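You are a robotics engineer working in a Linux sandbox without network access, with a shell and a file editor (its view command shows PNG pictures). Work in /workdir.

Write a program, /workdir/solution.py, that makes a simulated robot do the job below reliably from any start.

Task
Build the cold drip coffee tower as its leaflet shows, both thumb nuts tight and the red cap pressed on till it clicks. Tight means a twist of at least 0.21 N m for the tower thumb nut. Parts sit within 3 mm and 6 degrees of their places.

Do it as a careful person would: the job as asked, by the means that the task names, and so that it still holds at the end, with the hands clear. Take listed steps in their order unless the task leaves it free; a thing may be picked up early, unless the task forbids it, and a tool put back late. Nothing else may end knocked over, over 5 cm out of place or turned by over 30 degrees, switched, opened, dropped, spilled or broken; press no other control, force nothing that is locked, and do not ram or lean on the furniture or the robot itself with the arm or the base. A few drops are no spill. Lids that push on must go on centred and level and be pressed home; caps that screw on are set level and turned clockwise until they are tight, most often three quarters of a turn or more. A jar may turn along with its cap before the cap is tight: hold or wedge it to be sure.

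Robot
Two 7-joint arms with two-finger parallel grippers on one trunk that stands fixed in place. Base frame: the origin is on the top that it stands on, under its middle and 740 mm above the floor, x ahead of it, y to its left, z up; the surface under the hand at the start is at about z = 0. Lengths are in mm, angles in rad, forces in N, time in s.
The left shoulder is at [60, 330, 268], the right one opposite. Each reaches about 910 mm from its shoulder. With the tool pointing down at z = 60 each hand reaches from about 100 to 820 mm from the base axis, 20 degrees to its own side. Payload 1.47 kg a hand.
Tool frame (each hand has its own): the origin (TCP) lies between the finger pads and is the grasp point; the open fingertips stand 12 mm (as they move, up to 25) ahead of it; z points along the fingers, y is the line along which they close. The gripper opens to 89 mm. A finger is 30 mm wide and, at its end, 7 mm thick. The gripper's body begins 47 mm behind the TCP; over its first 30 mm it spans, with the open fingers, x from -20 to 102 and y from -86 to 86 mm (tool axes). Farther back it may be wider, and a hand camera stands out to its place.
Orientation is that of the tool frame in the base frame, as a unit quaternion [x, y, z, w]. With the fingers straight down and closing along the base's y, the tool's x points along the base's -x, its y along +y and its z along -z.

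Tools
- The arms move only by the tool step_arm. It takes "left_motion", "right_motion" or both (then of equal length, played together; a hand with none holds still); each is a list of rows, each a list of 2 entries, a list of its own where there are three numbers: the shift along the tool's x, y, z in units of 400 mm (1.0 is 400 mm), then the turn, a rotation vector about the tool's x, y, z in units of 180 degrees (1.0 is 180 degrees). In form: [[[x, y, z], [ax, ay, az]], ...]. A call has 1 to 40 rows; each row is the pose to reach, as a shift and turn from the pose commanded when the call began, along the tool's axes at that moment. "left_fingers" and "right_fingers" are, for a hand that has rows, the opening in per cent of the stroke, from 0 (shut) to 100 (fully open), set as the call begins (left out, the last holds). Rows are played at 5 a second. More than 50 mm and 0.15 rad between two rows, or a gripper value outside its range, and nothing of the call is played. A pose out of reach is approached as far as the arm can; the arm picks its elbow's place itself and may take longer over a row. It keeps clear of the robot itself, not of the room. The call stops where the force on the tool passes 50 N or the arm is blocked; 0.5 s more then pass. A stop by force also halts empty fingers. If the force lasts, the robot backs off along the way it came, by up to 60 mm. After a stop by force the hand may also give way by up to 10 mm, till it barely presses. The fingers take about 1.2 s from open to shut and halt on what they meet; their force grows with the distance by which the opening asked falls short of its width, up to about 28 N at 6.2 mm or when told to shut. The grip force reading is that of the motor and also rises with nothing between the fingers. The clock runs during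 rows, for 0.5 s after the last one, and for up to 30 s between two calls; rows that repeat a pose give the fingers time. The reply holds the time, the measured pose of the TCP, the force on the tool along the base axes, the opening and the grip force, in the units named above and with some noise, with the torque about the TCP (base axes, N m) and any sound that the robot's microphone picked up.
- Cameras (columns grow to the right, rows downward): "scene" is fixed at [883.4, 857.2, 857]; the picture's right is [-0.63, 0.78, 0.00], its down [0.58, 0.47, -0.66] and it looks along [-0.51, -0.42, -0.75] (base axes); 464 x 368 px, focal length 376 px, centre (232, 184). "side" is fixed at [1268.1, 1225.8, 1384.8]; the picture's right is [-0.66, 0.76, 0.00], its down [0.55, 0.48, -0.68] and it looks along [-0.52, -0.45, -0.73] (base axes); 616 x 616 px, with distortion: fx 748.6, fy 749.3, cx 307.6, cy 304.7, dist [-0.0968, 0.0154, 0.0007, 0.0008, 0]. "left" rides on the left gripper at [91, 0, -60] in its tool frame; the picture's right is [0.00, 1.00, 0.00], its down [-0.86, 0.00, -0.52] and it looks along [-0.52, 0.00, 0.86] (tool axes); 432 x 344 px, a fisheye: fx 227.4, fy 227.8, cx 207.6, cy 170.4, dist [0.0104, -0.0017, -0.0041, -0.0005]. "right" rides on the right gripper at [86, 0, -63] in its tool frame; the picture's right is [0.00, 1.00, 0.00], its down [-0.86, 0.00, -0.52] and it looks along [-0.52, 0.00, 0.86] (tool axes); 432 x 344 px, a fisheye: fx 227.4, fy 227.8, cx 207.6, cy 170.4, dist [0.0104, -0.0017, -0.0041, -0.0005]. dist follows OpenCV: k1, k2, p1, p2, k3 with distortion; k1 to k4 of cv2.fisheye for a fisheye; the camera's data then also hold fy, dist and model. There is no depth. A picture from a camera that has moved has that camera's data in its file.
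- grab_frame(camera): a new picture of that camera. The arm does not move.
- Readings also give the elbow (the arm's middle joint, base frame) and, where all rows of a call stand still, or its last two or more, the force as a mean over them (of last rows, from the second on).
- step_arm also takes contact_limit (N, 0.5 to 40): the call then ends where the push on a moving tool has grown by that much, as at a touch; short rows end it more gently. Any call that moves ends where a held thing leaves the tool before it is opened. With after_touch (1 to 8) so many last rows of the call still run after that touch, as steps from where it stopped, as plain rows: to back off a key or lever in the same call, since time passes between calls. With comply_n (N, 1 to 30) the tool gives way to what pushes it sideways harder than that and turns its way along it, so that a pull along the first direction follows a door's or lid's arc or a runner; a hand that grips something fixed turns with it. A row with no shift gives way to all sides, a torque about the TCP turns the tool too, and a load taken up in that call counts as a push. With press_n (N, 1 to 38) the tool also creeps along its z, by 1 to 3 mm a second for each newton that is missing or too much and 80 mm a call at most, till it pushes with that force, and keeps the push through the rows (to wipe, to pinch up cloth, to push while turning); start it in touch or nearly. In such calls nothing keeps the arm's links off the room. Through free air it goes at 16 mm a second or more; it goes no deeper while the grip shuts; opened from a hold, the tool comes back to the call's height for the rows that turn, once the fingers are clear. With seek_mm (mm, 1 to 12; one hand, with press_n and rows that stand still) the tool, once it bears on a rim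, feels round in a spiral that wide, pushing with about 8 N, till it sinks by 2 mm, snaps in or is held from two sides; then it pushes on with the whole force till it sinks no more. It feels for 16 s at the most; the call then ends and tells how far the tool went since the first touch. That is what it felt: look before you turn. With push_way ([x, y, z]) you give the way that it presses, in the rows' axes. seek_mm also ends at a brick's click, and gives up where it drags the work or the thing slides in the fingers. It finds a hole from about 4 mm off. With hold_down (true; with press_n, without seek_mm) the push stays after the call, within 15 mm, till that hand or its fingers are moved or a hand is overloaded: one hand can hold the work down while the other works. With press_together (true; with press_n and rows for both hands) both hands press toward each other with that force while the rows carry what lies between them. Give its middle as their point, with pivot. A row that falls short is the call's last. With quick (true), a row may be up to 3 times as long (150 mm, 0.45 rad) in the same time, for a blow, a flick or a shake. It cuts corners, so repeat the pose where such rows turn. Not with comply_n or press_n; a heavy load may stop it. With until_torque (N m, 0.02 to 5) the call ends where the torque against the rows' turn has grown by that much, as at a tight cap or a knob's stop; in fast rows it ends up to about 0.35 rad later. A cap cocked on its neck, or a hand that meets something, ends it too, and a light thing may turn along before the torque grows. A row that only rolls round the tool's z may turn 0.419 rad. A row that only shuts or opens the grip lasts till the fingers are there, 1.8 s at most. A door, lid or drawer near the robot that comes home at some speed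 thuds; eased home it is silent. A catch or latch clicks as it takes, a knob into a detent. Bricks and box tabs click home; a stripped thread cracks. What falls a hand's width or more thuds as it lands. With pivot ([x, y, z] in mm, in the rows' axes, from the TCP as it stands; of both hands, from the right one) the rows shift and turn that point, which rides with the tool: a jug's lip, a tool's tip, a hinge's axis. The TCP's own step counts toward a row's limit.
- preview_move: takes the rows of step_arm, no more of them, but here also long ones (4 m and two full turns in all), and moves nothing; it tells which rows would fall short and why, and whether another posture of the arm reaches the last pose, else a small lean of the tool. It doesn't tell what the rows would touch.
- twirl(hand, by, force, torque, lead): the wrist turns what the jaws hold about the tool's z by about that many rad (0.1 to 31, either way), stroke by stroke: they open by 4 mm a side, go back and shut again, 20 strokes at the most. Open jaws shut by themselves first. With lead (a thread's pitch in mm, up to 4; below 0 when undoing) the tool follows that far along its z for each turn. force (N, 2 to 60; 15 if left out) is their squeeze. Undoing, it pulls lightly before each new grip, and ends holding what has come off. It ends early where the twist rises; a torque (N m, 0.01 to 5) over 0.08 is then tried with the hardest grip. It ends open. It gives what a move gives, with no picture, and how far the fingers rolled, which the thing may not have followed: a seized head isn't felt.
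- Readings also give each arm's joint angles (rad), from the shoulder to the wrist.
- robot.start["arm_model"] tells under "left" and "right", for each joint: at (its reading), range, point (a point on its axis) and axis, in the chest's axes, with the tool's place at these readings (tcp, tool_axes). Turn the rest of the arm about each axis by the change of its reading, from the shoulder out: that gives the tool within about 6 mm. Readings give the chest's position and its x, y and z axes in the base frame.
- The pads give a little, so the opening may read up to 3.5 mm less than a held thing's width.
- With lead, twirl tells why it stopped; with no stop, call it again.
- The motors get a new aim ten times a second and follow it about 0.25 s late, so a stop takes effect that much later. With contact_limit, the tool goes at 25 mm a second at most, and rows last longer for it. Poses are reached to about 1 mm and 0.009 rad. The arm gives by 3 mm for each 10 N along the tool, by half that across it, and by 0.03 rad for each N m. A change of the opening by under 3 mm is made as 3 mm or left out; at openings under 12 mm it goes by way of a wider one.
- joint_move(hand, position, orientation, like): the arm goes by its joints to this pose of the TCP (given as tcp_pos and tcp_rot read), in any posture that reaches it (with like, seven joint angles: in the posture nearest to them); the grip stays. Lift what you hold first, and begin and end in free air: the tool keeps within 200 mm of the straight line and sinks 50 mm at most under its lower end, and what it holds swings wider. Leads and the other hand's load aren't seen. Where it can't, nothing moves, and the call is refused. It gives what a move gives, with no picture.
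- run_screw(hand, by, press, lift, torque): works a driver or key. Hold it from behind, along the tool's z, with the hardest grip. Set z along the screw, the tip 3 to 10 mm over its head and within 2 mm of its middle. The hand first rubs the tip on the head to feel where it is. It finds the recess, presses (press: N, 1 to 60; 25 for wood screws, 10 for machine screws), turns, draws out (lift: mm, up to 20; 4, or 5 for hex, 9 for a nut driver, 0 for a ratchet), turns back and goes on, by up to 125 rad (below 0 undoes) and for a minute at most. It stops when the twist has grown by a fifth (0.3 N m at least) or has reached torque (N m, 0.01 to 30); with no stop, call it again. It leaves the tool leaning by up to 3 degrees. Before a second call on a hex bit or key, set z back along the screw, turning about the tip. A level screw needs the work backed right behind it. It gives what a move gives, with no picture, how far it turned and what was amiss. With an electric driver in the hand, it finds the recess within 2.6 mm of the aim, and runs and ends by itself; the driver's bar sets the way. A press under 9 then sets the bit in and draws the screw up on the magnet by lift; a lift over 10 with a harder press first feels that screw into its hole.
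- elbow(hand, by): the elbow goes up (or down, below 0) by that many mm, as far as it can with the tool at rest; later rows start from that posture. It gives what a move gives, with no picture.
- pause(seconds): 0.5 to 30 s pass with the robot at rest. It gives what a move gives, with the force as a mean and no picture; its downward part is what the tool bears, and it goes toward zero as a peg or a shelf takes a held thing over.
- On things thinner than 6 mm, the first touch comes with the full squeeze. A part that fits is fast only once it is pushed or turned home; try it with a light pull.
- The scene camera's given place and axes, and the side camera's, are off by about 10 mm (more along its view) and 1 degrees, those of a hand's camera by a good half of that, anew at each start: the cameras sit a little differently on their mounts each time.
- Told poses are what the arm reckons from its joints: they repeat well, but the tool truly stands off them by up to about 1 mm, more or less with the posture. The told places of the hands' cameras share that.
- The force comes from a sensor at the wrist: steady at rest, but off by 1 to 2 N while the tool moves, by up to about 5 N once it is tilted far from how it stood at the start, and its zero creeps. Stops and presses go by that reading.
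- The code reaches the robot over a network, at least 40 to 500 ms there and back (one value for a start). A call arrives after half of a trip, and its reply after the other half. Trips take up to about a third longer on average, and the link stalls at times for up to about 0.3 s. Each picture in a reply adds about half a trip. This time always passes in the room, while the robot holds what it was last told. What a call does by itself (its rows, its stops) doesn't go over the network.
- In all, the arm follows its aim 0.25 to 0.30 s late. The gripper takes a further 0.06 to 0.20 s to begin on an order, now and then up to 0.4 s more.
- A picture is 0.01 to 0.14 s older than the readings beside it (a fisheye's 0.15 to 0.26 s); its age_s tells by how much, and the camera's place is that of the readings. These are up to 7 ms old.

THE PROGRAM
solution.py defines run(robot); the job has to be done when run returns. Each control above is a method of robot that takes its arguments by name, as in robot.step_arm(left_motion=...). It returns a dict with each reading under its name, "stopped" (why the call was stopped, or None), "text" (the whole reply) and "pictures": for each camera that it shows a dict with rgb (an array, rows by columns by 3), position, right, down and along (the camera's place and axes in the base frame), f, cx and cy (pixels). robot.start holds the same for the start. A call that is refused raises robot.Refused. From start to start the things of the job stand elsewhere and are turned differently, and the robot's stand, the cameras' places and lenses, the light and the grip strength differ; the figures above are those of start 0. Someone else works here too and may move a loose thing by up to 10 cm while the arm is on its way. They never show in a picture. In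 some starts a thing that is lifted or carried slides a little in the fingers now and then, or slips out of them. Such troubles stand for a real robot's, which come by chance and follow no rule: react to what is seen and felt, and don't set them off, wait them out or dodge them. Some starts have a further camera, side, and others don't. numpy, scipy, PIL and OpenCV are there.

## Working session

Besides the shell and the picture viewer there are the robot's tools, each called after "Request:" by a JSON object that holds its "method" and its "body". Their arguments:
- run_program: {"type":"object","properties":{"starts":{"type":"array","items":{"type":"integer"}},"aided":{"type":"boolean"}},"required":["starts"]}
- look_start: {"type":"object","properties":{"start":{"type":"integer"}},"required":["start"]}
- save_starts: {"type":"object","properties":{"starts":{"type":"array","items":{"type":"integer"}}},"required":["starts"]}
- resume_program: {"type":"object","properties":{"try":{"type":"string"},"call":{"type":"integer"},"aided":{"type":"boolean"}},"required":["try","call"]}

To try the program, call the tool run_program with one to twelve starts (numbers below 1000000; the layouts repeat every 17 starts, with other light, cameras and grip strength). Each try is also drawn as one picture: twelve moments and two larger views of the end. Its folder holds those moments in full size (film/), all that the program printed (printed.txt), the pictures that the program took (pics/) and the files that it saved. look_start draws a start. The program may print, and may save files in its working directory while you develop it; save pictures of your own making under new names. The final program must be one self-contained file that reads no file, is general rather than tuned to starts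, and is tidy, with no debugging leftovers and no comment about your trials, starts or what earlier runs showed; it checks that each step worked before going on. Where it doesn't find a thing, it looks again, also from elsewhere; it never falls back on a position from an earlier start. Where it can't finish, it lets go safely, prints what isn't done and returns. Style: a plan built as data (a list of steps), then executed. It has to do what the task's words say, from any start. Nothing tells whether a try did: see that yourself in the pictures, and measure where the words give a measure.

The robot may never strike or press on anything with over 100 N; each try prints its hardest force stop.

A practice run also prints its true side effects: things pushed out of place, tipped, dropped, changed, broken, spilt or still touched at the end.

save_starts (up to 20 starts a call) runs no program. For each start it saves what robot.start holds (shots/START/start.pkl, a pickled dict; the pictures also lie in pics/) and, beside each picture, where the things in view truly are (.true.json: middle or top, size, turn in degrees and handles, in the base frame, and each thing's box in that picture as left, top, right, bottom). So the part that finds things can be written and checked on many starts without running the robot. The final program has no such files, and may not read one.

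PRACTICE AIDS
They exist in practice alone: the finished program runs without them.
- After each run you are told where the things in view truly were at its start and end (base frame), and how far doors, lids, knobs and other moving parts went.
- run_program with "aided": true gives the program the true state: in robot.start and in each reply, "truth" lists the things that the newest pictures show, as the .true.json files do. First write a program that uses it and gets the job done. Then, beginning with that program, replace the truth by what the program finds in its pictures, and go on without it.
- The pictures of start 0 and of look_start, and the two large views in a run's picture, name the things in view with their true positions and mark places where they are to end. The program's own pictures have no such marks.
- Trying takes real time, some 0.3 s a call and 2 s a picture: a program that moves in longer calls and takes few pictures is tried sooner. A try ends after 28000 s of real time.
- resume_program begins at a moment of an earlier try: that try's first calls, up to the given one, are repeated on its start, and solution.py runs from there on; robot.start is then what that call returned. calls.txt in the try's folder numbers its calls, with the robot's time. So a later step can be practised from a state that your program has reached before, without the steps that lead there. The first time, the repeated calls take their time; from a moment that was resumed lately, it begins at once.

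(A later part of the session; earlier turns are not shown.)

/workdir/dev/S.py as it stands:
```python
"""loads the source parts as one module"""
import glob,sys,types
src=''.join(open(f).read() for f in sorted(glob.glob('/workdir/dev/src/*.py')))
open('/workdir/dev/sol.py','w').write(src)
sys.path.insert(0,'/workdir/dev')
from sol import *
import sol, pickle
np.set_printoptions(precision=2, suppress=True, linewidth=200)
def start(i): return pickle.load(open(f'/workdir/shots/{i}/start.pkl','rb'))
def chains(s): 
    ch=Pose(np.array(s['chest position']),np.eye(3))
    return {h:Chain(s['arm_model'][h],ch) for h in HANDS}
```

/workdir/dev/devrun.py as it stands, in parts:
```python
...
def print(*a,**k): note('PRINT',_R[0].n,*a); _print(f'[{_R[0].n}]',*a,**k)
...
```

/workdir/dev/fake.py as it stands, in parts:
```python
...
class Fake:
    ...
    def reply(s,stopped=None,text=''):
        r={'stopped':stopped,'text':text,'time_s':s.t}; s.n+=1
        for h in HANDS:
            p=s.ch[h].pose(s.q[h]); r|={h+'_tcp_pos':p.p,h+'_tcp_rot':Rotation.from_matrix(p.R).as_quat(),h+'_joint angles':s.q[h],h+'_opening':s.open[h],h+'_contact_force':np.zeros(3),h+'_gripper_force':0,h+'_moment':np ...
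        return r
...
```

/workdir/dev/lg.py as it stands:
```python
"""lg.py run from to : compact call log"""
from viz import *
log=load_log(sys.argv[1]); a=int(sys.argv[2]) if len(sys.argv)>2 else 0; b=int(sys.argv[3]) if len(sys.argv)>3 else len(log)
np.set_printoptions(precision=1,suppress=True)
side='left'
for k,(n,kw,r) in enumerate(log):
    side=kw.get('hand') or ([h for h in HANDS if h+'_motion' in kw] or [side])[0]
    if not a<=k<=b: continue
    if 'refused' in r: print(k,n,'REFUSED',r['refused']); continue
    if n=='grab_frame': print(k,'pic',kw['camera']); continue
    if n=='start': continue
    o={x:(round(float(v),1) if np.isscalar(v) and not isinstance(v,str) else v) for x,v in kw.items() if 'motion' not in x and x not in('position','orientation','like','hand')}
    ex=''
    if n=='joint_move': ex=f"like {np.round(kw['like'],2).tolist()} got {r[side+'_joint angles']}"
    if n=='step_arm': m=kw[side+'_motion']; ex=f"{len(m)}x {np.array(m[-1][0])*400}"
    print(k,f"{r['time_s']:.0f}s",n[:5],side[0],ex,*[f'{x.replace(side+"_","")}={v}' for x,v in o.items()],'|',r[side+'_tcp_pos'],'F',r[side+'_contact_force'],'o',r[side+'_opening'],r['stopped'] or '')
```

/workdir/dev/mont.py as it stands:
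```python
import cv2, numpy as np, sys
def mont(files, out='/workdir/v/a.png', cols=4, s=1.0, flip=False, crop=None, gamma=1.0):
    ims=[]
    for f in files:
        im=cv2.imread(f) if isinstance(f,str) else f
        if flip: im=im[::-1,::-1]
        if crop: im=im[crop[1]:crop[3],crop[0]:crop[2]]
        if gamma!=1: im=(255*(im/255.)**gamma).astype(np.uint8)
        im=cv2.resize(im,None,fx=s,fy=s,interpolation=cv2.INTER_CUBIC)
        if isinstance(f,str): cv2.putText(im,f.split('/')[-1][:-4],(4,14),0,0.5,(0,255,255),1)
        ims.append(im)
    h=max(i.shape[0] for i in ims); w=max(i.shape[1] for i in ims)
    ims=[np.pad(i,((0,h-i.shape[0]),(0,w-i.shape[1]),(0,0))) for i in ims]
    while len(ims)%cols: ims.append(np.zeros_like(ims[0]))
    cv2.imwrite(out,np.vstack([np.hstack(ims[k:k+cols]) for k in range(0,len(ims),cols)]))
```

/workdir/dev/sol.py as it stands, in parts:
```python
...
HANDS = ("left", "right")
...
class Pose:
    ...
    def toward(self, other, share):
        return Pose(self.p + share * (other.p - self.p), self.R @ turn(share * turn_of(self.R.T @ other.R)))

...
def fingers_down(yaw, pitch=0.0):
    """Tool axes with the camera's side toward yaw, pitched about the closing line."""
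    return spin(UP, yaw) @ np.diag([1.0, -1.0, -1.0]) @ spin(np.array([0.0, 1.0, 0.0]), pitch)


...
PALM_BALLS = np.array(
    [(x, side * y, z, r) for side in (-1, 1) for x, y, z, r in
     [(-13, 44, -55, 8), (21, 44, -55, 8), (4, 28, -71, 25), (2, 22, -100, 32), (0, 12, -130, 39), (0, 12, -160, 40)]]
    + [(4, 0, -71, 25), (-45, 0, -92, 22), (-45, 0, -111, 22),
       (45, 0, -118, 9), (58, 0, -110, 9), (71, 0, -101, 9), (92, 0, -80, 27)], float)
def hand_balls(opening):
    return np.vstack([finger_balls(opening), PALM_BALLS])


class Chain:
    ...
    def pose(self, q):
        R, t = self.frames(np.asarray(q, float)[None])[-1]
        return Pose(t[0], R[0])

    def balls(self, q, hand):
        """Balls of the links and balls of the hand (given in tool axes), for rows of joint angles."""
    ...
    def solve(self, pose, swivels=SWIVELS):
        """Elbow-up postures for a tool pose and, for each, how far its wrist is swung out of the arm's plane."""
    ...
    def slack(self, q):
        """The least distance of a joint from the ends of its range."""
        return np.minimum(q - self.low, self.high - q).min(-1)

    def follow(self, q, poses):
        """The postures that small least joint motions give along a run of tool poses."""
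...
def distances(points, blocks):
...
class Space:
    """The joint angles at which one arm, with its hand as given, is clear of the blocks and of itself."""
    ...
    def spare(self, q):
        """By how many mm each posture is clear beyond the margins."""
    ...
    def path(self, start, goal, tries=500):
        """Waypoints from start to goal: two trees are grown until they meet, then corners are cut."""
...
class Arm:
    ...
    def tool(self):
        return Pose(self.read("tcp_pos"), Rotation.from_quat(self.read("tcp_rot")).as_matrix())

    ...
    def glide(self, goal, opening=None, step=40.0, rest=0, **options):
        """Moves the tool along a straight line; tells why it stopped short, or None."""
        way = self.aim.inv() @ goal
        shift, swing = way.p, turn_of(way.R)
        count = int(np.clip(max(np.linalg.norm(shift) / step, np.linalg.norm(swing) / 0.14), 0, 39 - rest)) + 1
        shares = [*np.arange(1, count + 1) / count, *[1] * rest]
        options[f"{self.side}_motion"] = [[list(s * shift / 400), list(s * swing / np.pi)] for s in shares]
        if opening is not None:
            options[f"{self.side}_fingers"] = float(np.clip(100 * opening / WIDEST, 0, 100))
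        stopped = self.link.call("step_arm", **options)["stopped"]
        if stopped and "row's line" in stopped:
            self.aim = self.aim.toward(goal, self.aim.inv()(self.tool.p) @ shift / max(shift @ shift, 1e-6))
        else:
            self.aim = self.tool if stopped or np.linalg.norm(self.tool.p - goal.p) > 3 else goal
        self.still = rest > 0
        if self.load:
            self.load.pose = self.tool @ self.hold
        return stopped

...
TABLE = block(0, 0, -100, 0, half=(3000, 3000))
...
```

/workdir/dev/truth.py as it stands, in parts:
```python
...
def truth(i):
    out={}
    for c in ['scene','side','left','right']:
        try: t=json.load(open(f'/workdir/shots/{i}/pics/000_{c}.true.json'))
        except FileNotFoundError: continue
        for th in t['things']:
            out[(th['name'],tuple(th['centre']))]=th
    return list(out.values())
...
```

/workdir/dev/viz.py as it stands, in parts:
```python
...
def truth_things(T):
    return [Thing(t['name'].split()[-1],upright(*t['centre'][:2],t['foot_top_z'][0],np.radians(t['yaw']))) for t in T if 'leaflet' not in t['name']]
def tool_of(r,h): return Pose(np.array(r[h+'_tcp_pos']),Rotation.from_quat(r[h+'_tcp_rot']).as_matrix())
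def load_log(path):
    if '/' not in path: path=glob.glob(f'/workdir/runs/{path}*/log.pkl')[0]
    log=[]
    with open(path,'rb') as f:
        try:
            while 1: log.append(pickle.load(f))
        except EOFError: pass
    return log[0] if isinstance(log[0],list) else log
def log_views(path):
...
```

```bash
cd /workdir/dev && cat > inhand.py <<'E'
"""true pose of the held part in the tool frame at each picture"""
from viz import *
for run in sys.argv[1:]:
    V,M,log=log_views(run); prev=None
    for v in V:
        if v.reading[v.hand+'_gripper_force']<10 or not v.truth: continue
        t=min(v.truth,key=lambda t:np.linalg.norm(np.subtract(t['centre'],v.tool.p)))
        d=np.subtract(t['centre'],v.tool.p)
        print(run,v.k,t['name'],'tool-axes',(v.tool.R.T@d).round(1),'foot-top',t['foot_top_z'],'tcp z',v.tool.p[2],'open',v.opening,'N',v.reading[v.hand+'_gripper_force'],{k:t[k] for k in t if 'til' in k or 'lean' in k or 'up' in k})
E
python inhand.py 020_start119 020_start120 | cut -c1-200; python lg.py 020_start120 255 275 | grep -v pic | cut -c1-250; python - <<'E'
import sys; sys.path.insert(0,'/workdir/dev')
from viz import *
V,M,log=log_views('020_start120'); print(V[20].truth[0]); print(log[271][2]['text'])
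E
```

```text
020_start119 45 amber carafe tool-axes [-0.2 -0.2 14.6] foot-top [0.0, 66.0] tcp z 47.6 open 56.3 N 19.4 {'tilt': 0}
020_start119 52 amber carafe tool-axes [ 0.1  0.5 18.8] foot-top [35.0, 101.0] tcp z 86.8 open 56.0 N 19.0 {'tilt': 0}
020_start119 54 amber carafe tool-axes [-0.2  0.4 19. ] foot-top [23.0, 90.0] tcp z 75.0 open 56.0 N 19.0 {'tilt': 1}
020_start119 112 amber carafe tool-axes [-2.7 -0.  21.5] foot-top [112.0, 181.0] tcp z 167.5 open 56.0 N 19.5 {'tilt': 2}
020_start119 125 amber carafe tool-axes [-0.   0.1 14.2] foot-top [0.0, 66.0] tcp z 47.2 open 56.0 N 20.3 {'tilt': 0}
020_start119 134 amber carafe tool-axes [-0.4  0.4 14.6] foot-top [39.0, 106.0] tcp z 86.6 open 56.0 N 20.4 {'tilt': 0}
020_start119 136 amber carafe tool-axes [-0.3 -0.6 14.2] foot-top [27.0, 94.0] tcp z 75.2 open 56.0 N 20.1 {'tilt': 1}
020_start119 159 tower shelf tool-axes [  0.4 -28.2  20.1] foot-top [0.0, 12.0] tcp z 26.2 open 15.7 N 20.0 {'tilt': 0}
020_start119 166 tower shelf tool-axes [ -0.1 -29.1  20.6] foot-top [227.0, 240.0] tcp z 253.7 open 15.7 N 20.0 {'tilt': 0}
020_start119 168 tower shelf tool-axes [ -0.  -28.4  20.1] foot-top [214.0, 229.0] tcp z 242.3 open 15.7 N 19.9 {'tilt': 1}
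020_start119 185 white filter cup tool-axes [ 0.5 -0.  28.8] foot-top [0.0, 54.0] tcp z 55.8 open 47.7 N 19.8 {'tilt': 0}
020_start119 192 white filter cup tool-axes [ 0.7  0.3 28.9] foot-top [133.0, 187.0] tcp z 188.9 open 47.7 N 19.6 {'tilt': 0}
020_start119 194 white filter cup tool-axes [ 0.   0.6 28.5] foot-top [121.0, 176.0] tcp z 177.5 open 47.7 N 19.9 {'tilt': 1}
020_start119 211 stemmed sieve tool-axes [-0.1 -0.4 46. ] foot-top [0.0, 64.0] tcp z 78.0 open 12.0 N 19.8 {'tilt': 0}
020_start119 218 stemmed sieve tool-axes [ 0.1  0.2 46.1] foot-top [162.0, 227.0] tcp z 240.1 open 12.0 N 20.0 {'tilt': 0}
020_start119 220 stemmed sieve tool-axes [ 0.4  0.  46.2] foot-top [150.0, 214.0] tcp z 228.2 open 12.0 N 20.0 {'tilt': 0}
020_start119 237 black drip spreader tool-axes [-0.1  0.1 21.5] foot-top [0.0, 15.0] tcp z 29.5 open 50.4 N 19.7 {'tilt': 0}
020_start119 245 black drip spreader tool-axes [-0.3 -0.4 22. ] foot-top [176.0, 191.0] tcp z 205.0 open 50.4 N 19.2 {'tilt': 0}
020_start119 247 black drip spreader tool-axes [ 0.2  0.2 21.5] foot-top [163.0, 178.0] tcp z 192.5 open 50.4 N 19.3 {'tilt': 0}
020_start119 263 brass post sleeve tool-axes [ 0.5  0.3 43.5] foot-top [0.0, 66.0] tcp z 76.5 open 20.0 N 20.0 {'tilt': 0}
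020_start119 268 brass post sleeve tool-axes [ 0.1 -0.2 43.2] foot-top [228.0, 294.0] tcp z 304.2 open 20.0 N 19.3 {'tilt': 0}
020_start119 270 brass post sleeve tool-axes [ 0.5  0.4 43.7] foot-top [216.0, 282.0] tcp z 292.7 open 20.0 N 19.8 {'tilt': 0}
020_start119 292 brass post sleeve tool-axes [-0.5 -0.3 43.6] foot-top [0.0, 66.0] tcp z 76.6 open 21.6 N 19.5 {'tilt': 0}
020_start119 298 brass post sleeve tool-axes [ 0.1  0.  43.5] foot-top [228.0, 294.0] tcp z 304.5 open 21.6 N 19.5 {'tilt': 0}
020_start119 300 brass post sleeve tool-axes [ 0.3  0.2 43.5] foot-top [216.0, 282.0] tcp z 292.5 open 21.6 N 19.7 {'tilt': 0}
020_start119 319 tower shelf tool-axes [  0.1 -29.1  20.7] foot-top [0.0, 13.0] tcp z 26.7 open 15.7 N 19.8 {'tilt': 0}
020_start119 327 tower shelf tool-axes [  0.6 -28.7  20.4] foot-top [227.0, 240.0] tcp z 254.4 open 15.7 N 19.7 {'tilt': 0}
020_start119 329 tower shelf tool-axes [  0.2 -29.2  20.6] foot-top [215.0, 228.0] tcp z 241.5 open 15.7 N 19.9 {'tilt': 0}
020_start120 45 amber carafe tool-axes [ 3.2 -0.5 14.8] foot-top [0.0, 66.0] tcp z 44.5 open 56.7 N 27.7 {'tilt': 0}
020_start120 54 amber carafe tool-axes [ 2.9  0.  14.7] foot-top [39.0, 105.0] tcp z 83.5 open 56.7 N 27.5 {'tilt': 0}
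020_start120 56 amber carafe tool-axes [ 2.9  0.7 14.4] foot-top [26.0, 93.0] tcp z 71.2 open 56.7 N 27.4 {'tilt': 1}
020_start120 112 amber carafe tool-axes [ 3.7 -0.8 14.8] foot-top [119.0, 185.0] tcp z 163.1 open 56.5 N 27.5 {'tilt': 0}
020_start120 126 amber carafe tool-axes [-0.3 -0.5 14.5] foot-top [0.0, 66.0] tcp z 47.5 open 56.5 N 27.8 {'tilt': 0}
020_start120 134 drip tower base tool-axes [ -0.7  -1.5 -18.5] foot-top [0.0, 212.0] tcp z 87.5 open 56.1 N 26.6 {'tilt': 0}
020_start120 136 amber carafe tool-axes [ 0.9 -0.1 20.4] foot-top [22.0, 92.0] tcp z 77.4 open 56.1 N 26.5 {'tilt': 2}
020_start120 195 amber carafe tool-axes [-1.4  0.7 23.2] foot-top [112.0, 179.0] tcp z 168.2 open 56.1 N 26.1 {'tilt': 1}
020_start120 209 amber carafe tool-axes [-0.3  0.6 14.6] foot-top [0.0, 66.0] tcp z 47.6 open 56.1 N 27.3 {'tilt': 0}
020_start120 218 amber carafe tool-axes [ 0.6  0.2 14.5] foot-top [40.0, 106.0] tcp z 87.5 open 56.1 N 27.4 {'tilt': 0}
020_start120 220 amber carafe tool-axes [ 0.4  0.6 14. ] foot-top [27.0, 94.0] tcp z 75.0 open 56.1 N 27.2 {'tilt': 0}
020_start120 242 tower shelf tool-axes [  0.5 -30.1  20.4] foot-top [0.0, 12.0] tcp z 26.5 open 15.5 N 27.8 {'tilt': 0}
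020_start120 250 tower shelf tool-axes [  0.3 -29.5  25.3] foot-top [222.0, 236.0] tcp z 254.3 open 15.1 N 28.3 {'tilt': 1}
020_start120 252 tower shelf tool-axes [ -0.2 -29.   26. ] foot-top [212.0, 227.0] tcp z 244.7 open 15.1 N 27.2 {'tilt': 1}
020_start120 268 white filter cup tool-axes [-0.3 -0.8 28.7] foot-top [0.0, 54.0] tcp z 55.7 open 48.1 N 26.7 {'tilt': 0}
020_start120 275 tower shelf tool-axes [159.3 -94.3 188.6] foot-top [106.0, 118.0] tcp z 299.9 open 0.0 N 22.6 {'tilt': 0}
020_start120 278 tower shelf tool-axes [-162.3  -92.   187.4] foot-top [106.0, 118.0] tcp z 299.7 open 0.0 N 23.0 {'tilt': 0}
020_start120 281 tower shelf tool-axes [  1.4 186.9 186.8] foot-top [106.0, 118.0] tcp z 299.5 open 0.0 N 22.6 {'tilt': 0}
020_start120 285 tower shelf tool-axes [ 66.5  -2.8 187.8] foot-top [106.0, 118.0] tcp z 299.8 open 0.0 N 22.5 {'tilt': 0}
020_start120 288 tower shelf tool-axes [-35.4 -56.2 188.4] foot-top [106.0, 118.0] tcp z 300.3 open 0.0 N 22.9 {'tilt': 0}
020_start120 291 tower shelf tool-axes [-30.7  59.8 187.5] foot-top [106.0, 118.0] tcp z 299.8 open 0.0 N 22.9 {'tilt': 0}
020_start120 312 clear water jar tool-axes [-72.3 -17.  265.6] foot-top [0.0, 68.0] tcp z 299.7 open 0.0 N 22.7 {'tilt': 0}
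020_start120 315 clear water jar tool-axes [ 21.7  70.9 265.6] foot-top [0.0, 68.0] tcp z 299.7 open 0.0 N 22.3 {'tilt': 0}
020_start120 318 clear water jar tool-axes [ 50.9 -53.1 265.6] foot-top [0.0, 68.0] tcp z 299.6 open 0.0 N 22.5 {'tilt': 0}
020_start120 323 tower thumb nut tool-axes [ 193.6 -154.8  292.6] foot-top [0.0, 15.0] tcp z 299.8 open 0.0 N 22.3 {'tilt': 0}
020_start120 326 tower thumb nut tool-axes [-230.4  -92.6  292.1] foot-top [0.0, 15.0] tcp z 300.1 open 0.0 N 22.6 {'tilt': 0}
020_start120 329 tower thumb nut tool-axes [ 34.5 246.  291.9] foot-top [0.0, 15.0] tcp z 299.9 open 0.0 N 22.3 {'tilt': 0}
020_start120 333 stemmed sieve tool-axes [269.9 139.3 267.8] foot-top [0.0, 64.0] tcp z 300.6 open 0.0 N 22.3 {'tilt': 0}
020_start120 340 cold drip tower leaflet tool-axes [-107.1   78.7  166.8] foot-top [0.0, 265.0] tcp z 300.0 open 0.0 N 23.2 {'tilt': 0}
020_start120 343 cold drip tower leaflet tool-axes [ -13.6 -131.6  167.2] foot-top [0.0, 265.0] tcp z 299.6 open 0.0 N 22.3 {'tilt': 0}
020_start120 346 cold drip tower leaflet tool-axes [121.1  54.  167.2] foot-top [0.0, 265.0] tcp z 299.9 open 0.0 N 23.0 {'tilt': 0}
020_start120 351 wooden jar lid tool-axes [ 85.2 -19.3 291.6] foot-top [0.0, 16.0] tcp z 299.5 open 0.0 N 22.7 {'tilt': 0}
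020_start120 354 wooden jar lid tool-axes [-26.6  84.  291.7] foot-top [0.0, 16.0] tcp z 299.7 open 0.0 N 22.9 {'tilt': 0}
020_start120 357 wooden jar lid tool-axes [-60.4 -66.4 291. ] foot-top [0.0, 16.0] tcp z 299.5 open 0.0 N 22.3 {'tilt': 0}
020_start120 362 cold drip tower leaflet tool-axes [-19.8 210.9 166.3] foot-top [0.0, 265.0] tcp z 299.6 open 0.0 N 22.8 {'tilt': 0}
020_start120 365 cold drip tower leaflet tool-axes [-172.6 -122.   166.7] foot-top [0.0, 265.0] tcp z 299.8 open 0.0 N 23.1 {'tilt': 0}
020_start120 368 cold drip tower leaflet tool-axes [191.5 -88.2 167.2] foot-top [0.0, 265.0] tcp z 299.6 open 0.0 N 22.7 {'tilt': 0}
255 417s step_ l 24x [-0.2 -0.1 94. ] contact_limit=4.0 | [321.7, 313.4, 142.3] F [-0.1, -0.4, -0.1] o 15.1 
256 420s step_ l 9x [-0. -0.  9.] contact_limit=4.0 | [321.9, 313.4, 137.8] F [-0.8, 0.2, 0.8] o 15.1 stopped in row 8 (left hand): the force on the tool changed by as much as was asked; the commanded pose now lies on the row's line, as far along as 
257 422s step_ l 3x [0. 0. 0.] fingers=27.6 | [321.9, 313.4, 137.8] F [-0.1, 0.3, 0.1] o 24.4 
258 423s step_ l 4x [  0.   0. -25.] | [321.4, 313.5, 162.4] F [-0.3, 0.1, 0.1] o 24.4 
259 426s joint l like [0.31, -0.48, -0.04, 2.43, -0.06, 0.98, -1.46] got [0.316, -0.48, -0.04, 2.436, -0.058, 0.974, -1.457] | [431.6, 233.1, 269.8] F [-0.1, 0.0, -0.1] o 24.4 
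260 428s joint l like [0.52, -0.27, -0.03, 2.04, -0.08, 0.95, -1.31] got [0.517, -0.274, -0.028, 2.047, -0.079, 0.948, -1.316] | [500.9, 109.7, 377.5] F [-0.1, -0.3, -0.2] o 24.4 
261 430s joint l like [0.69, 0.23, -0.0, 1.9, 0.0, 1.01, -1.14] got [0.663, 0.232, 0.031, 1.904, -0.007, 1.007, -1.136] | [464.5, -4.9, 175.9] F [-0.2, -0.3, -0.3] o 24.4 
262 434s step_ l 6x [0. 0. 0.] fingers=74.8 | [465.3, -5.5, 176.1] F [-0.1, -0.3, -0.2] o 66.4 
264 437s step_ l 7x [-2.8  2.6 84. ] | [462.8, -1.9, 91.8] F [0.0, -0.1, 0.2] o 66.4 
266 440s step_ l 8x [-0.  -0.2 36.3] contact_limit=8.0 | [463.2, -2.2, 55.5] F [-0.1, -0.3, 0.0] o 66.4 
267 442s step_ l 7x [0. 0. 0.] fingers=0.0 | [463.2, -2.1, 55.7] F [-0.2, -0.4, 0.2] o 48.1 
269 445s step_ l 6x [ -0.   0. -70.] | [463.0, -2.6, 125.5] F [-0.1, -0.1, -1.0] o 48.1 
270 446s step_ l 3x [ -0.   0. -60.] | [463.2, -2.7, 185.8] F [-0.1, -0.1, -0.7] o 48.1 
271 449s joint l like [0.3, -0.17, 0.07, 2.18, 0.01, 1.09, -1.0] got [0.316, -0.161, 0.063, 2.169, 0.028, 1.077, -1.019] | [465.1, 163.6, 248.1] F [0.3, -0.2, 0.1] o 15.1 stopped (left hand): the held thing left the tool; the commanded pose is now th
272 452s joint l like [0.35, -0.15, 0.03, 2.08, 0.01, 1.19, 0.54] got [0.319, -0.15, 0.063, 2.077, 0.019, 1.185, 0.534] | [466.3, 162.5, 274.1] F [-0.2, -0.1, 0.1] o 0.0 
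273 454s joint l like [0.39, -0.14, 0.0, 1.99, 0.0, 1.3, 2.09] got [0.33, -0.138, 0.056, 1.983, 0.005, 1.299, 2.087] | [465.0, 164.0, 300.0] F [-0.2, 0.0, -0.2] o 0.0 
274 456s pause l  seconds=0.5 | [465.0, 164.0, 299.9] F [-0.2, 0.0, -0.2] o 0.0 
{'name': 'drip tower base', 'centre': [350.0, 310.0, 106.0], 'size': [202.0, 112.0, 212.0], 'yaw': -87.0, 'tilt': 0, 'foot_top_z': [0.0, 212.0]}
time_s: 448.8
left_tcp_pos: [465.1, 163.6, 248.1]
left_tcp_rot: [0.769, -0.638, 0.029, -0.002]
left_contact_force: [0.3, -0.2, 0.1]
left_moment: [0.03, 0.04, 0.02]
left_opening: 15.1
left_gripper_force: 1.4
left_joint angles: [0.316, -0.161, 0.063, 2.169, 0.028, 1.077, -1.019]
left_elbow: [64.0, 324.9, 566.0]
right_tcp_pos: [264.5, -650.4, 467.1]
right_tcp_rot: [0.878, -0.479, 0.0, -0.001]
right_contact_force: [0.0, -0.2, -0.1]
right_moment: [0.02, 0.0, 0.03]
right_opening: 88.8
right_gripper_force: 0.1
right_joint angles: [-1.018, -0.222, 0.01, 1.578, 0.003, 1.787, -0.005]
right_elbow: [52.9, -317.9, 564.9]
chest position: [-0.0, -0.1, 267.8]
chest axes: [[1.0, 0.0001, 0.0], [-0.0001, 1.0, 0.0], [0.0, 0.0, 1.0]]
heard: thud, thud
stopped (left hand): the held thing left the tool; the commanded pose is now the measured one
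```

```bash
cd /workdir/dev && ls ../runs | tr '\n' ' '; cat > slips.py <<'E'
"""lists slip-outs in logs"""
from viz import *
import os
for run in sys.argv[1:]:
  for path in sorted(glob.glob(f'/workdir/runs/{run}*/log.pkl')):
    try: log=load_log(path)
    except Exception as e: continue
    last=None; grip=None
    for k,(n,kw,r) in enumerate(log):
        if 'left_tcp_pos' not in r: continue
        for h in HANDS:
            if kw.get(h+'_fingers',100)<=0 or (h+'_fingers' in kw and r[h+'_gripper_force']>10): grip=(k,h,r['time_s'],r[h+'_tcp_pos'],r[h+'_opening'])
        if r.get('stopped') and 'left the tool' in r['stopped'] and grip:
            h=grip[1]; p=np.array(grip[3])
            before=[t for _,_,x in log[:k] for t in x.get('truth') or [] if np.linalg.norm(np.subtract(t['centre'],p)[:2])<32]
            nm=before[-1]['name'] if before else '?'
            after=[t for _,_,x in log[k:k+25] for t in x.get('truth') or [] if t['name']==nm]
            heard=[l for l in r['text'].split('\n') if 'heard' in l]
            print(path.split('/')[-2],k,n,nm,'gripped',grip[3],f'open {grip[4]} | call from',last[h+'_tcp_pos'],f"+{last['time_s']-grip[2]:.1f}s to",r[h+'_tcp_pos'],f"+{r['time_s']-grip[2]:.1f}s open",r[h+'_opening'],heard,'->',[(t['centre'],t.get('tilt')) for t in after[:2]])
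        last=r
E
python slips.py 0; python - <<'E'
import sys; sys.path.insert(0,'/workdir/dev')
from viz import *
log=load_log('020_start119'); print(log[348][2]['text'][-700:])
E
```

```text
002_start13 003_start11 004_start11 005_start14 006_start13 007_start13 008_start13 009_start13 010_start13 011_start13 012_start13 013_start13 014_start13 014_start14 015_start13 015_start14 015_start30 016_start14 016_start30 017_start102 017_start103 017_start104 017_start105 017_start106 017_start107 017_start108 017_start109 017_start110 018_start111 018_start112 018_start113 018_start114 018_start115 018_start116 018_start117 018_start118 019_start119 020_start119 020_start120 020_start122 010_start13 58 step_arm tower shelf gripped [221.9, 40.3, 27.4] open 15.6 | call from [222.2, 39.9, 37.6] +1.3s to [222.5, 40.1, 157.1] +2.9s open 0.0 [] -> [([239.0, 85.0, 13.0], 2), ([285.0, 672.0, 6.0], 0)]
014_start13 107 step_arm drip valve gripped [505.8, 464.7, 91.8] open 8.1 | call from [505.7, 464.6, 101.3] +1.3s to [505.3, 464.2, 219.4] +2.8s open 0.0 [] -> [([612.0, 498.0, -303.0], 18)]
015_start13 105 step_arm drip valve gripped [505.8, 464.7, 91.4] open 8.1 | call from [505.8, 464.7, 91.4] +0.0s to [505.6, 464.6, 146.8] +1.7s open 0.0 [] -> [([439.0, 446.0, 9.0], 98)]
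020_start120 271 joint_move white filter cup gripped [463.2, -2.1, 55.7] open 48.1 | call from [463.2, -2.7, 185.8] +4.0s to [465.1, 163.6, 248.1] +6.3s open 15.1 ['heard: thud, thud'] -> [([824.0, 183.0, -696.0], 144), ([1591.0, 505.0, -711.0], 78)]
 angles: [2.224, -0.738, -1.4, 2.962, 2.037, -1.019, 0.328]
left_elbow: [217.1, 449.9, 490.9]
left hand out of reach, approached as far as the arm can: row 3 (row 3: the arm would meet the robot's body; short by 6.0 mm and 0.0 rad)
right_tcp_pos: [265.8, -650.6, 466.6]
right_tcp_rot: [0.877, -0.481, 0.0, -0.002]
right_contact_force: [-0.2, -0.3, -0.1]
right_moment: [0.03, -0.04, 0.01]
right_opening: 88.8
right_gripper_force: 0.1
right_joint angles: [-1.018, -0.222, 0.012, 1.58, 0.005, 1.785, -0.002]
right_elbow: [53.7, -318.1, 565.0]
left joints allow a turn about the tool's z of: [0.0, -0.698]
chest position: [0.1, -0.1, 268.0]
chest axes: [[1.0, 0.0, 0.0], [0.0, 1.0, 0.0], [0.0, 0.0, 1.0]]
```

```bash
cd /workdir/dev && cat > t10.py <<'E'
from S import *
s=start(0); ch=chains(s)['left']; print(ch.low,ch.high)
q=np.array([2.224, -0.738, -1.4, 2.962, 2.037, -1.019, 0.328])
sp=Space(ch,hand_balls(48),[TABLE],0); print('spare at refusal',sp.spare(q))
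links,hand=ch.balls(q[None],hand_balls(48)); 
print((distances(links[0][:,:3],sp.column).min(1)-links[0][:,3]).round(), (distances(hand[0][:,:3],sp.column).min(1)-hand[0][:,3]).min())
d=np.linalg.norm(links[0][:,None,:3]-links[0][None,:,:3],axis=2)-links[0][:,None,3]-links[0][None,:,3]; print(d[:10,13:].round())
for z in (25,100,220,290,350,420):
    row=[]
    for r in (100,130,160,190,220,250,280,620,660,700,740):
        best=None
        for yaw in np.radians(np.arange(0,360,30)):
            Q,sw=ch.solve(Pose(ch.shoulder*[1,1,0]+[r,0,z],fingers_down(yaw)))
            if not len(Q): continue
            ok=(sp.spare(Q)>0)&(ch.slack(Q)>.07)
            for qq,w in zip(Q[ok],sw[ok]):
                L,_=ch.balls(qq[None],PALM_BALLS); back=-(L[0][:,0]-L[0][:,3]).min()+60
                if best is None or abs(w)<best[0]: best=(abs(w),back,qq)
        row.append(f'{r}:'+('-' if best is None else f'sw{best[0]:.1f} b{best[1]:.0f} q4 {best[2][3]:.2f}'))
    print(z,' | '.join(row))
E
python t10.py
```

```text
[-3.05 -2.02 -3.05 -0.05 -3.05 -1.66 -3.05] [3.05 2.06 3.05 3.16 3.05 3.11 3.05]
spare at refusal [4.2]
[-102.  -54.  -34.    8.   46.   42.  112.  155.  191.  218.  214.  197.  174.  157.  134.  104.   64.   45.   55.   99.   78.   65.   66.] 22.20307563681625
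[[183. 160. 129.  90.  69.  68. 108.  89.  77.  68.]
 [136. 114.  86.  47.  32.  46.  89.  68.  55.  63.]
 [190. 176. 156. 120. 108. 120. 167. 148. 134. 139.]
 [172. 166. 155. 129. 129. 151. 194. 170. 151. 162.]
 [135. 138. 137. 122. 135. 167. 203. 175. 152. 169.]
 [ 71.  73.  75.  67.  90. 127. 156. 125. 100. 124.]
 [ 54.  74.  92. 102. 138. 180. 199. 167. 139. 168.]
 [ 51.  82. 110. 128. 169. 213. 227. 196. 167. 200.]
 [ 45.  84. 118. 144. 189. 234. 244. 213. 185. 222.]
 [ 44.  88. 126. 156. 204. 249. 255. 226. 199. 238.]]
25 100:- | 130:- | 160:sw1.5 b124 q4 3.03 | 190:- | 220:sw0.5 b135 q4 3.08 | 250:sw0.0 b98 q4 3.02 | 280:sw0.0 b74 q4 2.92 | 620:sw0.0 b54 q4 1.56 | 660:sw0.0 b54 q4 1.30 | 700:sw0.0 b54 q4 0.96 | 740:-
100 100:- | 130:sw1.5 b125 q4 3.05 | 160:sw1.5 b124 q4 2.97 | 190:sw0.7 b234 q4 3.06 | 220:sw0.0 b215 q4 3.06 | 250:sw0.0 b176 q4 2.97 | 280:sw0.0 b144 q4 2.87 | 620:sw0.0 b54 q4 1.52 | 660:sw0.0 b54 q4 1.27 | 700:sw0.0 b54 q4 0.90 | 740:-
220 100:- | 130:sw0.0 b334 q4 2.92 | 160:sw0.0 b314 q4 2.88 | 190:sw0.0 b289 q4 2.84 | 220:sw0.0 b259 q4 2.78 | 250:sw0.0 b227 q4 2.72 | 280:sw0.0 b196 q4 2.65 | 620:sw0.0 b54 q4 1.34 | 660:sw0.0 b54 q4 1.03 | 700:- | 740:-
290 100:sw0.0 b334 q4 2.70 | 130:sw0.0 b320 q4 2.68 | 160:sw0.0 b302 q4 2.66 | 190:sw0.0 b280 q4 2.62 | 220:sw0.0 b255 q4 2.58 | 250:sw0.0 b228 q4 2.52 | 280:sw0.0 b201 q4 2.46 | 620:sw0.0 b54 q4 1.13 | 660:sw0.0 b54 q4 0.67 | 700:- | 740:-
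350 100:sw0.0 b319 q4 2.49 | 130:sw0.0 b305 q4 2.47 | 160:sw0.0 b287 q4 2.45 | 190:sw0.0 b267 q4 2.42 | 220:sw0.0 b244 q4 2.38 | 250:sw0.0 b219 q4 2.33 | 280:sw0.0 b196 q4 2.27 | 620:sw0.0 b54 q4 0.81 | 660:- | 700:- | 740:-
420 100:sw0.0 b295 q4 2.22 | 130:sw0.0 b281 q4 2.21 | 160:sw0.0 b264 q4 2.19 | 190:sw0.0 b244 q4 2.16 | 220:sw0.0 b223 q4 2.13 | 250:sw0.0 b202 q4 2.08 | 280:sw0.0 b180 q4 2.03 | 620:- | 660:- | 700:- | 740:-
```

```bash
cd /workdir/dev && cat > t11.py <<'E'
from viz import *
for path in sorted(glob.glob('/workdir/runs/020*/log.pkl')):
    log=load_log(path); ch=chains(log[0][2]); last=None; errs=[]
    for k,(n,kw,r) in enumerate(log):
        if 'left_tcp_pos' not in r: continue
        if n=='step_arm':
            h=[h for h in HANDS if h+'_motion' in kw][0]; q0=np.array(last[h+'_joint angles']); q1=np.array(r[h+'_joint angles']); c=ch[h]
            a,b=c.pose(q0),c.pose(q1); Q=c.follow(q0,[a.toward(b,s) for s in np.linspace(0,1,8)[1:]])
            if Q is None: print(k,'none'); continue
            L=c.balls(np.array([Q[-1],q1,q0]),PALM_BALLS)[0]; e=np.linalg.norm(L[0,9]-L[1,9]); errs.append(e)
            if e>6: print(path.split('/')[-2],k,f'move {np.linalg.norm(a.p-b.p):.0f} err {e:.0f} elbow moved {np.linalg.norm(L[2,9]-L[1,9]):.0f}',q0,q1,Q[-1])
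        last=r
    print(np.percentile(errs,[50,90,100]))
E
python t11.py
```

```text
020_start119 346 move 97 err 25 elbow moved 83 [ 2.03 -1.02 -0.96  2.85  2.34 -1.45  0.19] [ 2.19 -0.76 -1.35  2.96  2.06 -1.05  0.31] [ 2.21 -0.85 -1.37  2.97  2.02 -1.12  0.36]
020_start119 353 move 97 err 25 elbow moved 82 [ 2.03 -1.02 -0.97  2.85  2.34 -1.45  0.19] [ 2.19 -0.76 -1.36  2.96  2.06 -1.05  0.31] [ 2.21 -0.85 -1.38  2.97  2.02 -1.12  0.36]
020_start119 360 move 97 err 24 elbow moved 81 [ 2.03 -1.02 -0.97  2.85  2.34 -1.45  0.18] [ 2.19 -0.76 -1.36  2.96  2.06 -1.05  0.31] [ 2.21 -0.84 -1.37  2.97  2.02 -1.12  0.35]
020_start119 367 move 97 err 26 elbow moved 82 [ 2.03 -1.02 -0.97  2.85  2.34 -1.45  0.19] [ 2.19 -0.76 -1.36  2.96  2.06 -1.05  0.31] [ 2.21 -0.85 -1.38  2.97  2.02 -1.13  0.36]
020_start119 374 move 96 err 24 elbow moved 82 [ 2.03 -1.02 -0.97  2.85  2.33 -1.45  0.19] [ 2.19 -0.77 -1.36  2.96  2.06 -1.06  0.31] [ 2.21 -0.85 -1.37  2.97  2.02 -1.12  0.36]
020_start119 381 move 96 err 27 elbow moved 83 [ 2.03 -1.02 -0.97  2.85  2.33 -1.45  0.18] [ 2.19 -0.76 -1.36  2.95  2.06 -1.05  0.3 ] [ 2.21 -0.84 -1.38  2.96  2.02 -1.12  0.35]
[ 0.09  0.81 26.65]
020_start120 107 move 140 err 7 elbow moved 68 [ 1.87 -0.54 -1.82  2.37 -0.45  1.23 -2.67] [ 1.46 -0.51 -1.27  2.21 -0.29  1.6  -2.69] [ 1.44 -0.49 -1.27  2.21 -0.28  1.6  -2.71]
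[0.22 0.76 6.67]
[0.02 0.15 2.18]
```

```bash
cd /workdir/dev && cat > t12.py <<'E'
from viz import *
log=load_log('020_start120'); last=None; rows=[]
for k,(n,kw,r) in enumerate(log):
    if 'left_tcp_pos' not in r: continue
    if n=='joint_move' and log[k-1][0]=='joint_move':
        h=kw['hand']; d=np.abs(np.subtract(r[h+'_joint angles'],last[h+'_joint angles']))
        rows.append((np.linalg.norm(np.subtract(r[h+'_tcp_pos'],last[h+'_tcp_pos'])),d[:6].max(),d[6],r['time_s']-last['time_s']))
    if n=='pause' and k<100: print('pause',r['time_s']-last['time_s'])
    last=r
rows=np.array(rows); print(rows[np.argsort(rows[:,3])][::6])
E
python t12.py
```

```text
pause 1.2000000000000002
pause 1.1999999999999993
pause 1.299999999999999
pause 1.1999999999999993
pause 1.2000000000000028
pause 1.3000000000000043
pause 1.3000000000000043
pause 1.4000000000000057
[[ 57.36   0.28   0.09   1.2 ]
 [ 58.42   0.24   0.35   1.4 ]
 [107.19   0.38   0.15   1.4 ]
 [202.9    0.48   0.51   1.5 ]
 [ 94.79   0.39   0.08   1.6 ]
 [253.77   0.63   0.52   1.6 ]
 [195.04   0.47   0.51   1.7 ]
 [202.55   0.62   0.35   1.7 ]
 [226.21   0.57   0.69   1.7 ]
 [137.1    0.37   0.73   1.8 ]
 [164.49   0.41   0.7    1.9 ]
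 [ 83.07   0.19   0.14   2.  ]
 [214.09   0.74   1.05   2.1 ]
 [131.3    0.27   0.04   2.1 ]
 [100.4    0.25   0.98   2.1 ]
 [170.75   0.45   1.04   2.2 ]
 [202.15   0.24   1.05   2.2 ]
 [234.74   0.51   0.18   2.3 ]
 [224.24   0.55   0.49   2.4 ]
 [245.13   0.62   0.52   2.5 ]
 [252.42   0.68   1.18   2.5 ]
 [220.41   0.54   0.69   2.6 ]
 [206.45   0.65   1.39   2.6 ]
 [100.6    0.14   1.39   2.7 ]
 [ 85.67   0.4    1.05   3.  ]
 [143.36   0.4    2.09   3.3 ]
 [155.82   0.21   2.09   3.4 ]]
```

```bash
cd /workdir/dev && cat > t13.py <<'E'
from viz import *
for path in sorted(glob.glob('/workdir/runs/01[3-6]*/log.pkl')):
    log=load_log(path); last=None
    for k,(n,kw,r) in enumerate(log):
        if n=='twirl':
            h=kw['hand']; std=('time_s','left_','right_','chest','left joints','right joints')
            base=[t for _,_,x in log[k:k+8] for t in x.get('truth') or [] if 'base' in t['name']][:1]
            print(path.split('/')[-2],k,{a:b for a,b in kw.items() if a!='hand'},f"{r['time_s']-last['time_s']:.0f}s",last[h+'_tcp_pos'],r[h+'_tcp_pos'],r[h+'_moment'],[x for x in r if not x.startswith(std)],[l for l in r['text'].split('\n') if not l.startswith(std)],[(b['centre'],b['yaw']) for b in base])
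        if 'left_tcp_pos' in r: last=r
E
python t13.py | cut -c1-700 | tail -16
```

```text
013_start13 271 {'by': 31, 'force': 20, 'torque': 0.3, 'lead': 1.5} 67s [407.0, 367.7, 234.3] [405.2, 368.0, 229.5] [0.04, -0.09, 0.02] ['stopped', 'text', 'fingers rolled', 'strokes', 'truth', 'pictures'] ['fingers rolled: 20.769', 'strokes: 7'] [([405.0, 298.0, 106.0], -89.0)]
013_start13 273 {'by': 31, 'force': 20, 'torque': 0.3, 'lead': 1.5} 63s [405.2, 368.0, 229.5] [400.3, 370.3, 225.9] [0.03, -0.11, 0.01] ['stopped', 'text', 'fingers rolled', 'strokes', 'truth', 'pictures'] ['fingers rolled: 15.708', 'strokes: 6'] [([404.0, 299.0, 106.0], -88.0)]
013_start13 275 {'by': 31, 'force': 20, 'torque': 0.3, 'lead': 1.5} 57s [400.3, 370.3, 225.9] [401.9, 368.8, 224.9] [0.01, -0.04, 0.02] ['stopped', 'text', 'fingers rolled', 'strokes', 'truth', 'pictures'] ['fingers rolled: 6.685', 'strokes: 6', 'stopped: the twist at the wrist rose to the torque asked for'] [([403.0, 300.0, 106.0], -89.0)]
013_start13 300 {'by': 31, 'force': 20, 'torque': 0.3, 'lead': 1.5} 60s [405.8, 228.9, 242.3] [405.2, 229.9, 236.9] [0.03, -0.08, 0.01] ['stopped', 'text', 'fingers rolled', 'strokes', 'truth', 'pictures'] ['fingers rolled: 13.963', 'strokes: 5'] [([403.0, 300.0, 106.0], -89.0)]
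013_start13 302 {'by': 31, 'force': 20, 'torque': 0.3, 'lead': 1.5} 64s [405.2, 229.9, 236.9] [405.2, 230.2, 233.2] [0.04, -0.07, 0.02] ['stopped', 'text', 'fingers rolled', 'strokes', 'truth', 'pictures'] ['fingers rolled: 15.708', 'strokes: 6'] [([403.0, 300.0, 106.0], -89.0)]
013_start13 304 {'by': 31, 'force': 20, 'torque': 0.3, 'lead': 1.5} 49s [405.2, 230.2, 233.2] [405.0, 230.5, 230.4] [0.01, -0.06, 0.01] ['stopped', 'text', 'fingers rolled', 'strokes', 'truth', 'pictures'] ['fingers rolled: 8.517', 'strokes: 5', 'stopped: the twist at the wrist rose to the torque asked for'] [([403.0, 300.0, 106.0], -89.0)]
```

```bash
cd /workdir/dev && cat > t14.py <<'E'
from viz import *
out=[]
for path in sorted(glob.glob('/workdir/runs/*/log.pkl')):
    try: log=load_log(path); ch=chains(log[0][2])
    except Exception: continue
    for k,(n,kw,r) in enumerate(log):
        if n not in('step_arm','joint_move'): continue
        h=kw.get('hand') or [h for h in HANDS if h+'_motion' in kw][0]
        if 'refused' in r:
            if n=='joint_move': print(path.split('/')[-2],k,r['refused'][:200])
            continue
        q=np.array(r[h+'_joint angles']); c=ch[h]; links,hand=c.balls(q[None],hand_balls(r[h+'_opening'])); L=links[0]; H=hand[0]; sp=Space(c,H,[TABLE])
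        d=lambda A,B:(np.linalg.norm(A[:,None,:3]-B[None,:,:3],axis=2)-A[:,None,3]-B[None,:,3]).min()
        col=lambda A:(distances(A[:,:3],sp.column).min(1)-A[:,3]).min()
        out.append((min(d(L[:10],L[-4:]),d(L[:10],H),col(H),col(L[-4:])),path.split('/')[-2],k,np.array([d(L[:10],L[-4:]),d(L[:10],H),col(L[-4:]),col(H)]).round(),q,'body' in r['text'] or 'itself' in r['text']))
out.sort(key=lambda o:o[0]); seen=[]
for o in out[:200]:
    if not any(np.abs(o[4]-q).max()<.1 for q in seen): seen.append(o[4]); print(*o[1:])
print([o[1:4] for o in out if o[5]])
E
python t14.py | head -30
```

```text
020_start120 439 [76. 19. 93. 20.] [ 0.1   1.08 -2.23  2.8  -2.44 -1.53 -0.39] False
005_start14 201 [ 63.  20. 118.  74.] [-2.62  1.34  2.45  2.94 -0.67  1.5   1.58] False
020_start119 344 [66. 25. 80. 22.] [ 2.03 -1.02 -0.96  2.85  2.34 -1.45  0.19] False
020_start119 346 [55. 56. 65. 22.] [ 2.19 -0.76 -1.35  2.96  2.06 -1.05  0.31] False
020_start120 37 [141.  33. 146.  31.] [-0.15 -0.51 -0.31  2.69 -0.17  1.76 -2.23] False
020_start119 321 [ 99.  44. 123.  48.] [ 1.81 -1.11 -0.65  2.92 -0.6   1.3  -2.84] False
005_start14 2 [166.  45. 213.  92.] [-0.61 -1.06  0.49  2.59  0.42  1.56  2.78] False
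005_start14 200 [184.  46. 240. 108.] [-2.38  1.22  2.69  2.44 -0.44  1.85  1.66] False
020_start119 315 [51. 74. 61. 49.] [ 1.81 -0.77 -0.96  3.07 -0.91  0.81 -2.79] False
020_start119 317 [50. 89. 58. 49.] [ 1.86 -0.59 -1.06  3.07 -0.98  0.63 -2.76] False
020_start119 320 [65. 56. 80. 49.] [ 1.79 -0.98 -0.81  3.02 -0.76  1.07 -2.82] False
020_start119 322 [131.  50. 158.  56.] [ 1.33 -1.04 -0.48  2.81 -0.45  1.33 -2.56] False
016_start14 38 [ 57. 123.  62.  99.] [ 0.18 -0.58 -0.04  3.08 -0.04  0.64 -1.97] False
005_start14 208 [ 59.  95. 128. 149.] [-2.61  1.15  1.98  2.85 -1.06  1.28  1.44] False
005_start14 223 [ 65. 143.  99. 154.] [-1.04 -0.42  0.6   2.96  0.44  0.58  0.34] False
016_start14 39 [ 66. 113.  75.  99.] [ 0.19 -0.69 -0.04  3.05 -0.04  0.78 -1.97] False
005_start14 67 [ 70. 164.  97. 159.] [ 0.31 -0.17  0.52  2.96  0.25  0.34  0.46] False
020_start120 39 [172.  72. 183.  75.] [-0.01 -0.55 -0.45  2.68 -0.03  1.42 -2.69] False
020_start119 342 [83. 73. 97. 85.] [ 1.75 -1.   -0.8   2.84  2.12 -1.18  0.  ] False
005_start14 203 [ 85.  74. 149. 136.] [-2.62  1.23  2.24  2.81 -0.84  1.45  1.45] False
005_start14 47 [ 74. 136.  97. 145.] [ 0.46 -0.54  0.41  2.97  0.33  0.7   0.44] False
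012_start13 179 [ 75. 137.  80. 116.] [ 0.34 -0.55 -0.02  3.02 -0.02  0.67 -1.83] False
020_start120 46 [149.  76. 160.  75.] [ 0.02 -0.43 -0.5   2.76 -0.02  1.24 -2.74] False
020_start120 43 [131.  87. 138.  75.] [ 0.07 -0.18 -0.55  2.82  0.07  0.95 -2.86] False
014_start13 79 [124. 108. 129.  80.] [ 0.07 -0.27 -0.23  2.85  0.01  1.06  0.14] False
020_start119 311 [120.  81. 146.  84.] [ 1.32 -1.02 -0.49  2.85 -0.45  1.27 -2.05] False
005_start14 51 [ 83. 154. 105. 160.] [ 0.4  -0.4   0.42  2.94  0.29  0.59  0.42] False
020_start119 323 [162.  85. 190.  90.] [ 0.89 -0.97 -0.34  2.71 -0.32  1.36 -2.26] False
011_start13 177 [ 86. 126.  95. 115.] [ 0.33 -0.66 -0.02  2.99 -0.02  0.81 -1.83] False
016_start30 76 [152.  98. 163.  89.] [ 0.05 -0.52 -0.2   2.76 -0.01  1.39  0.19] False
```

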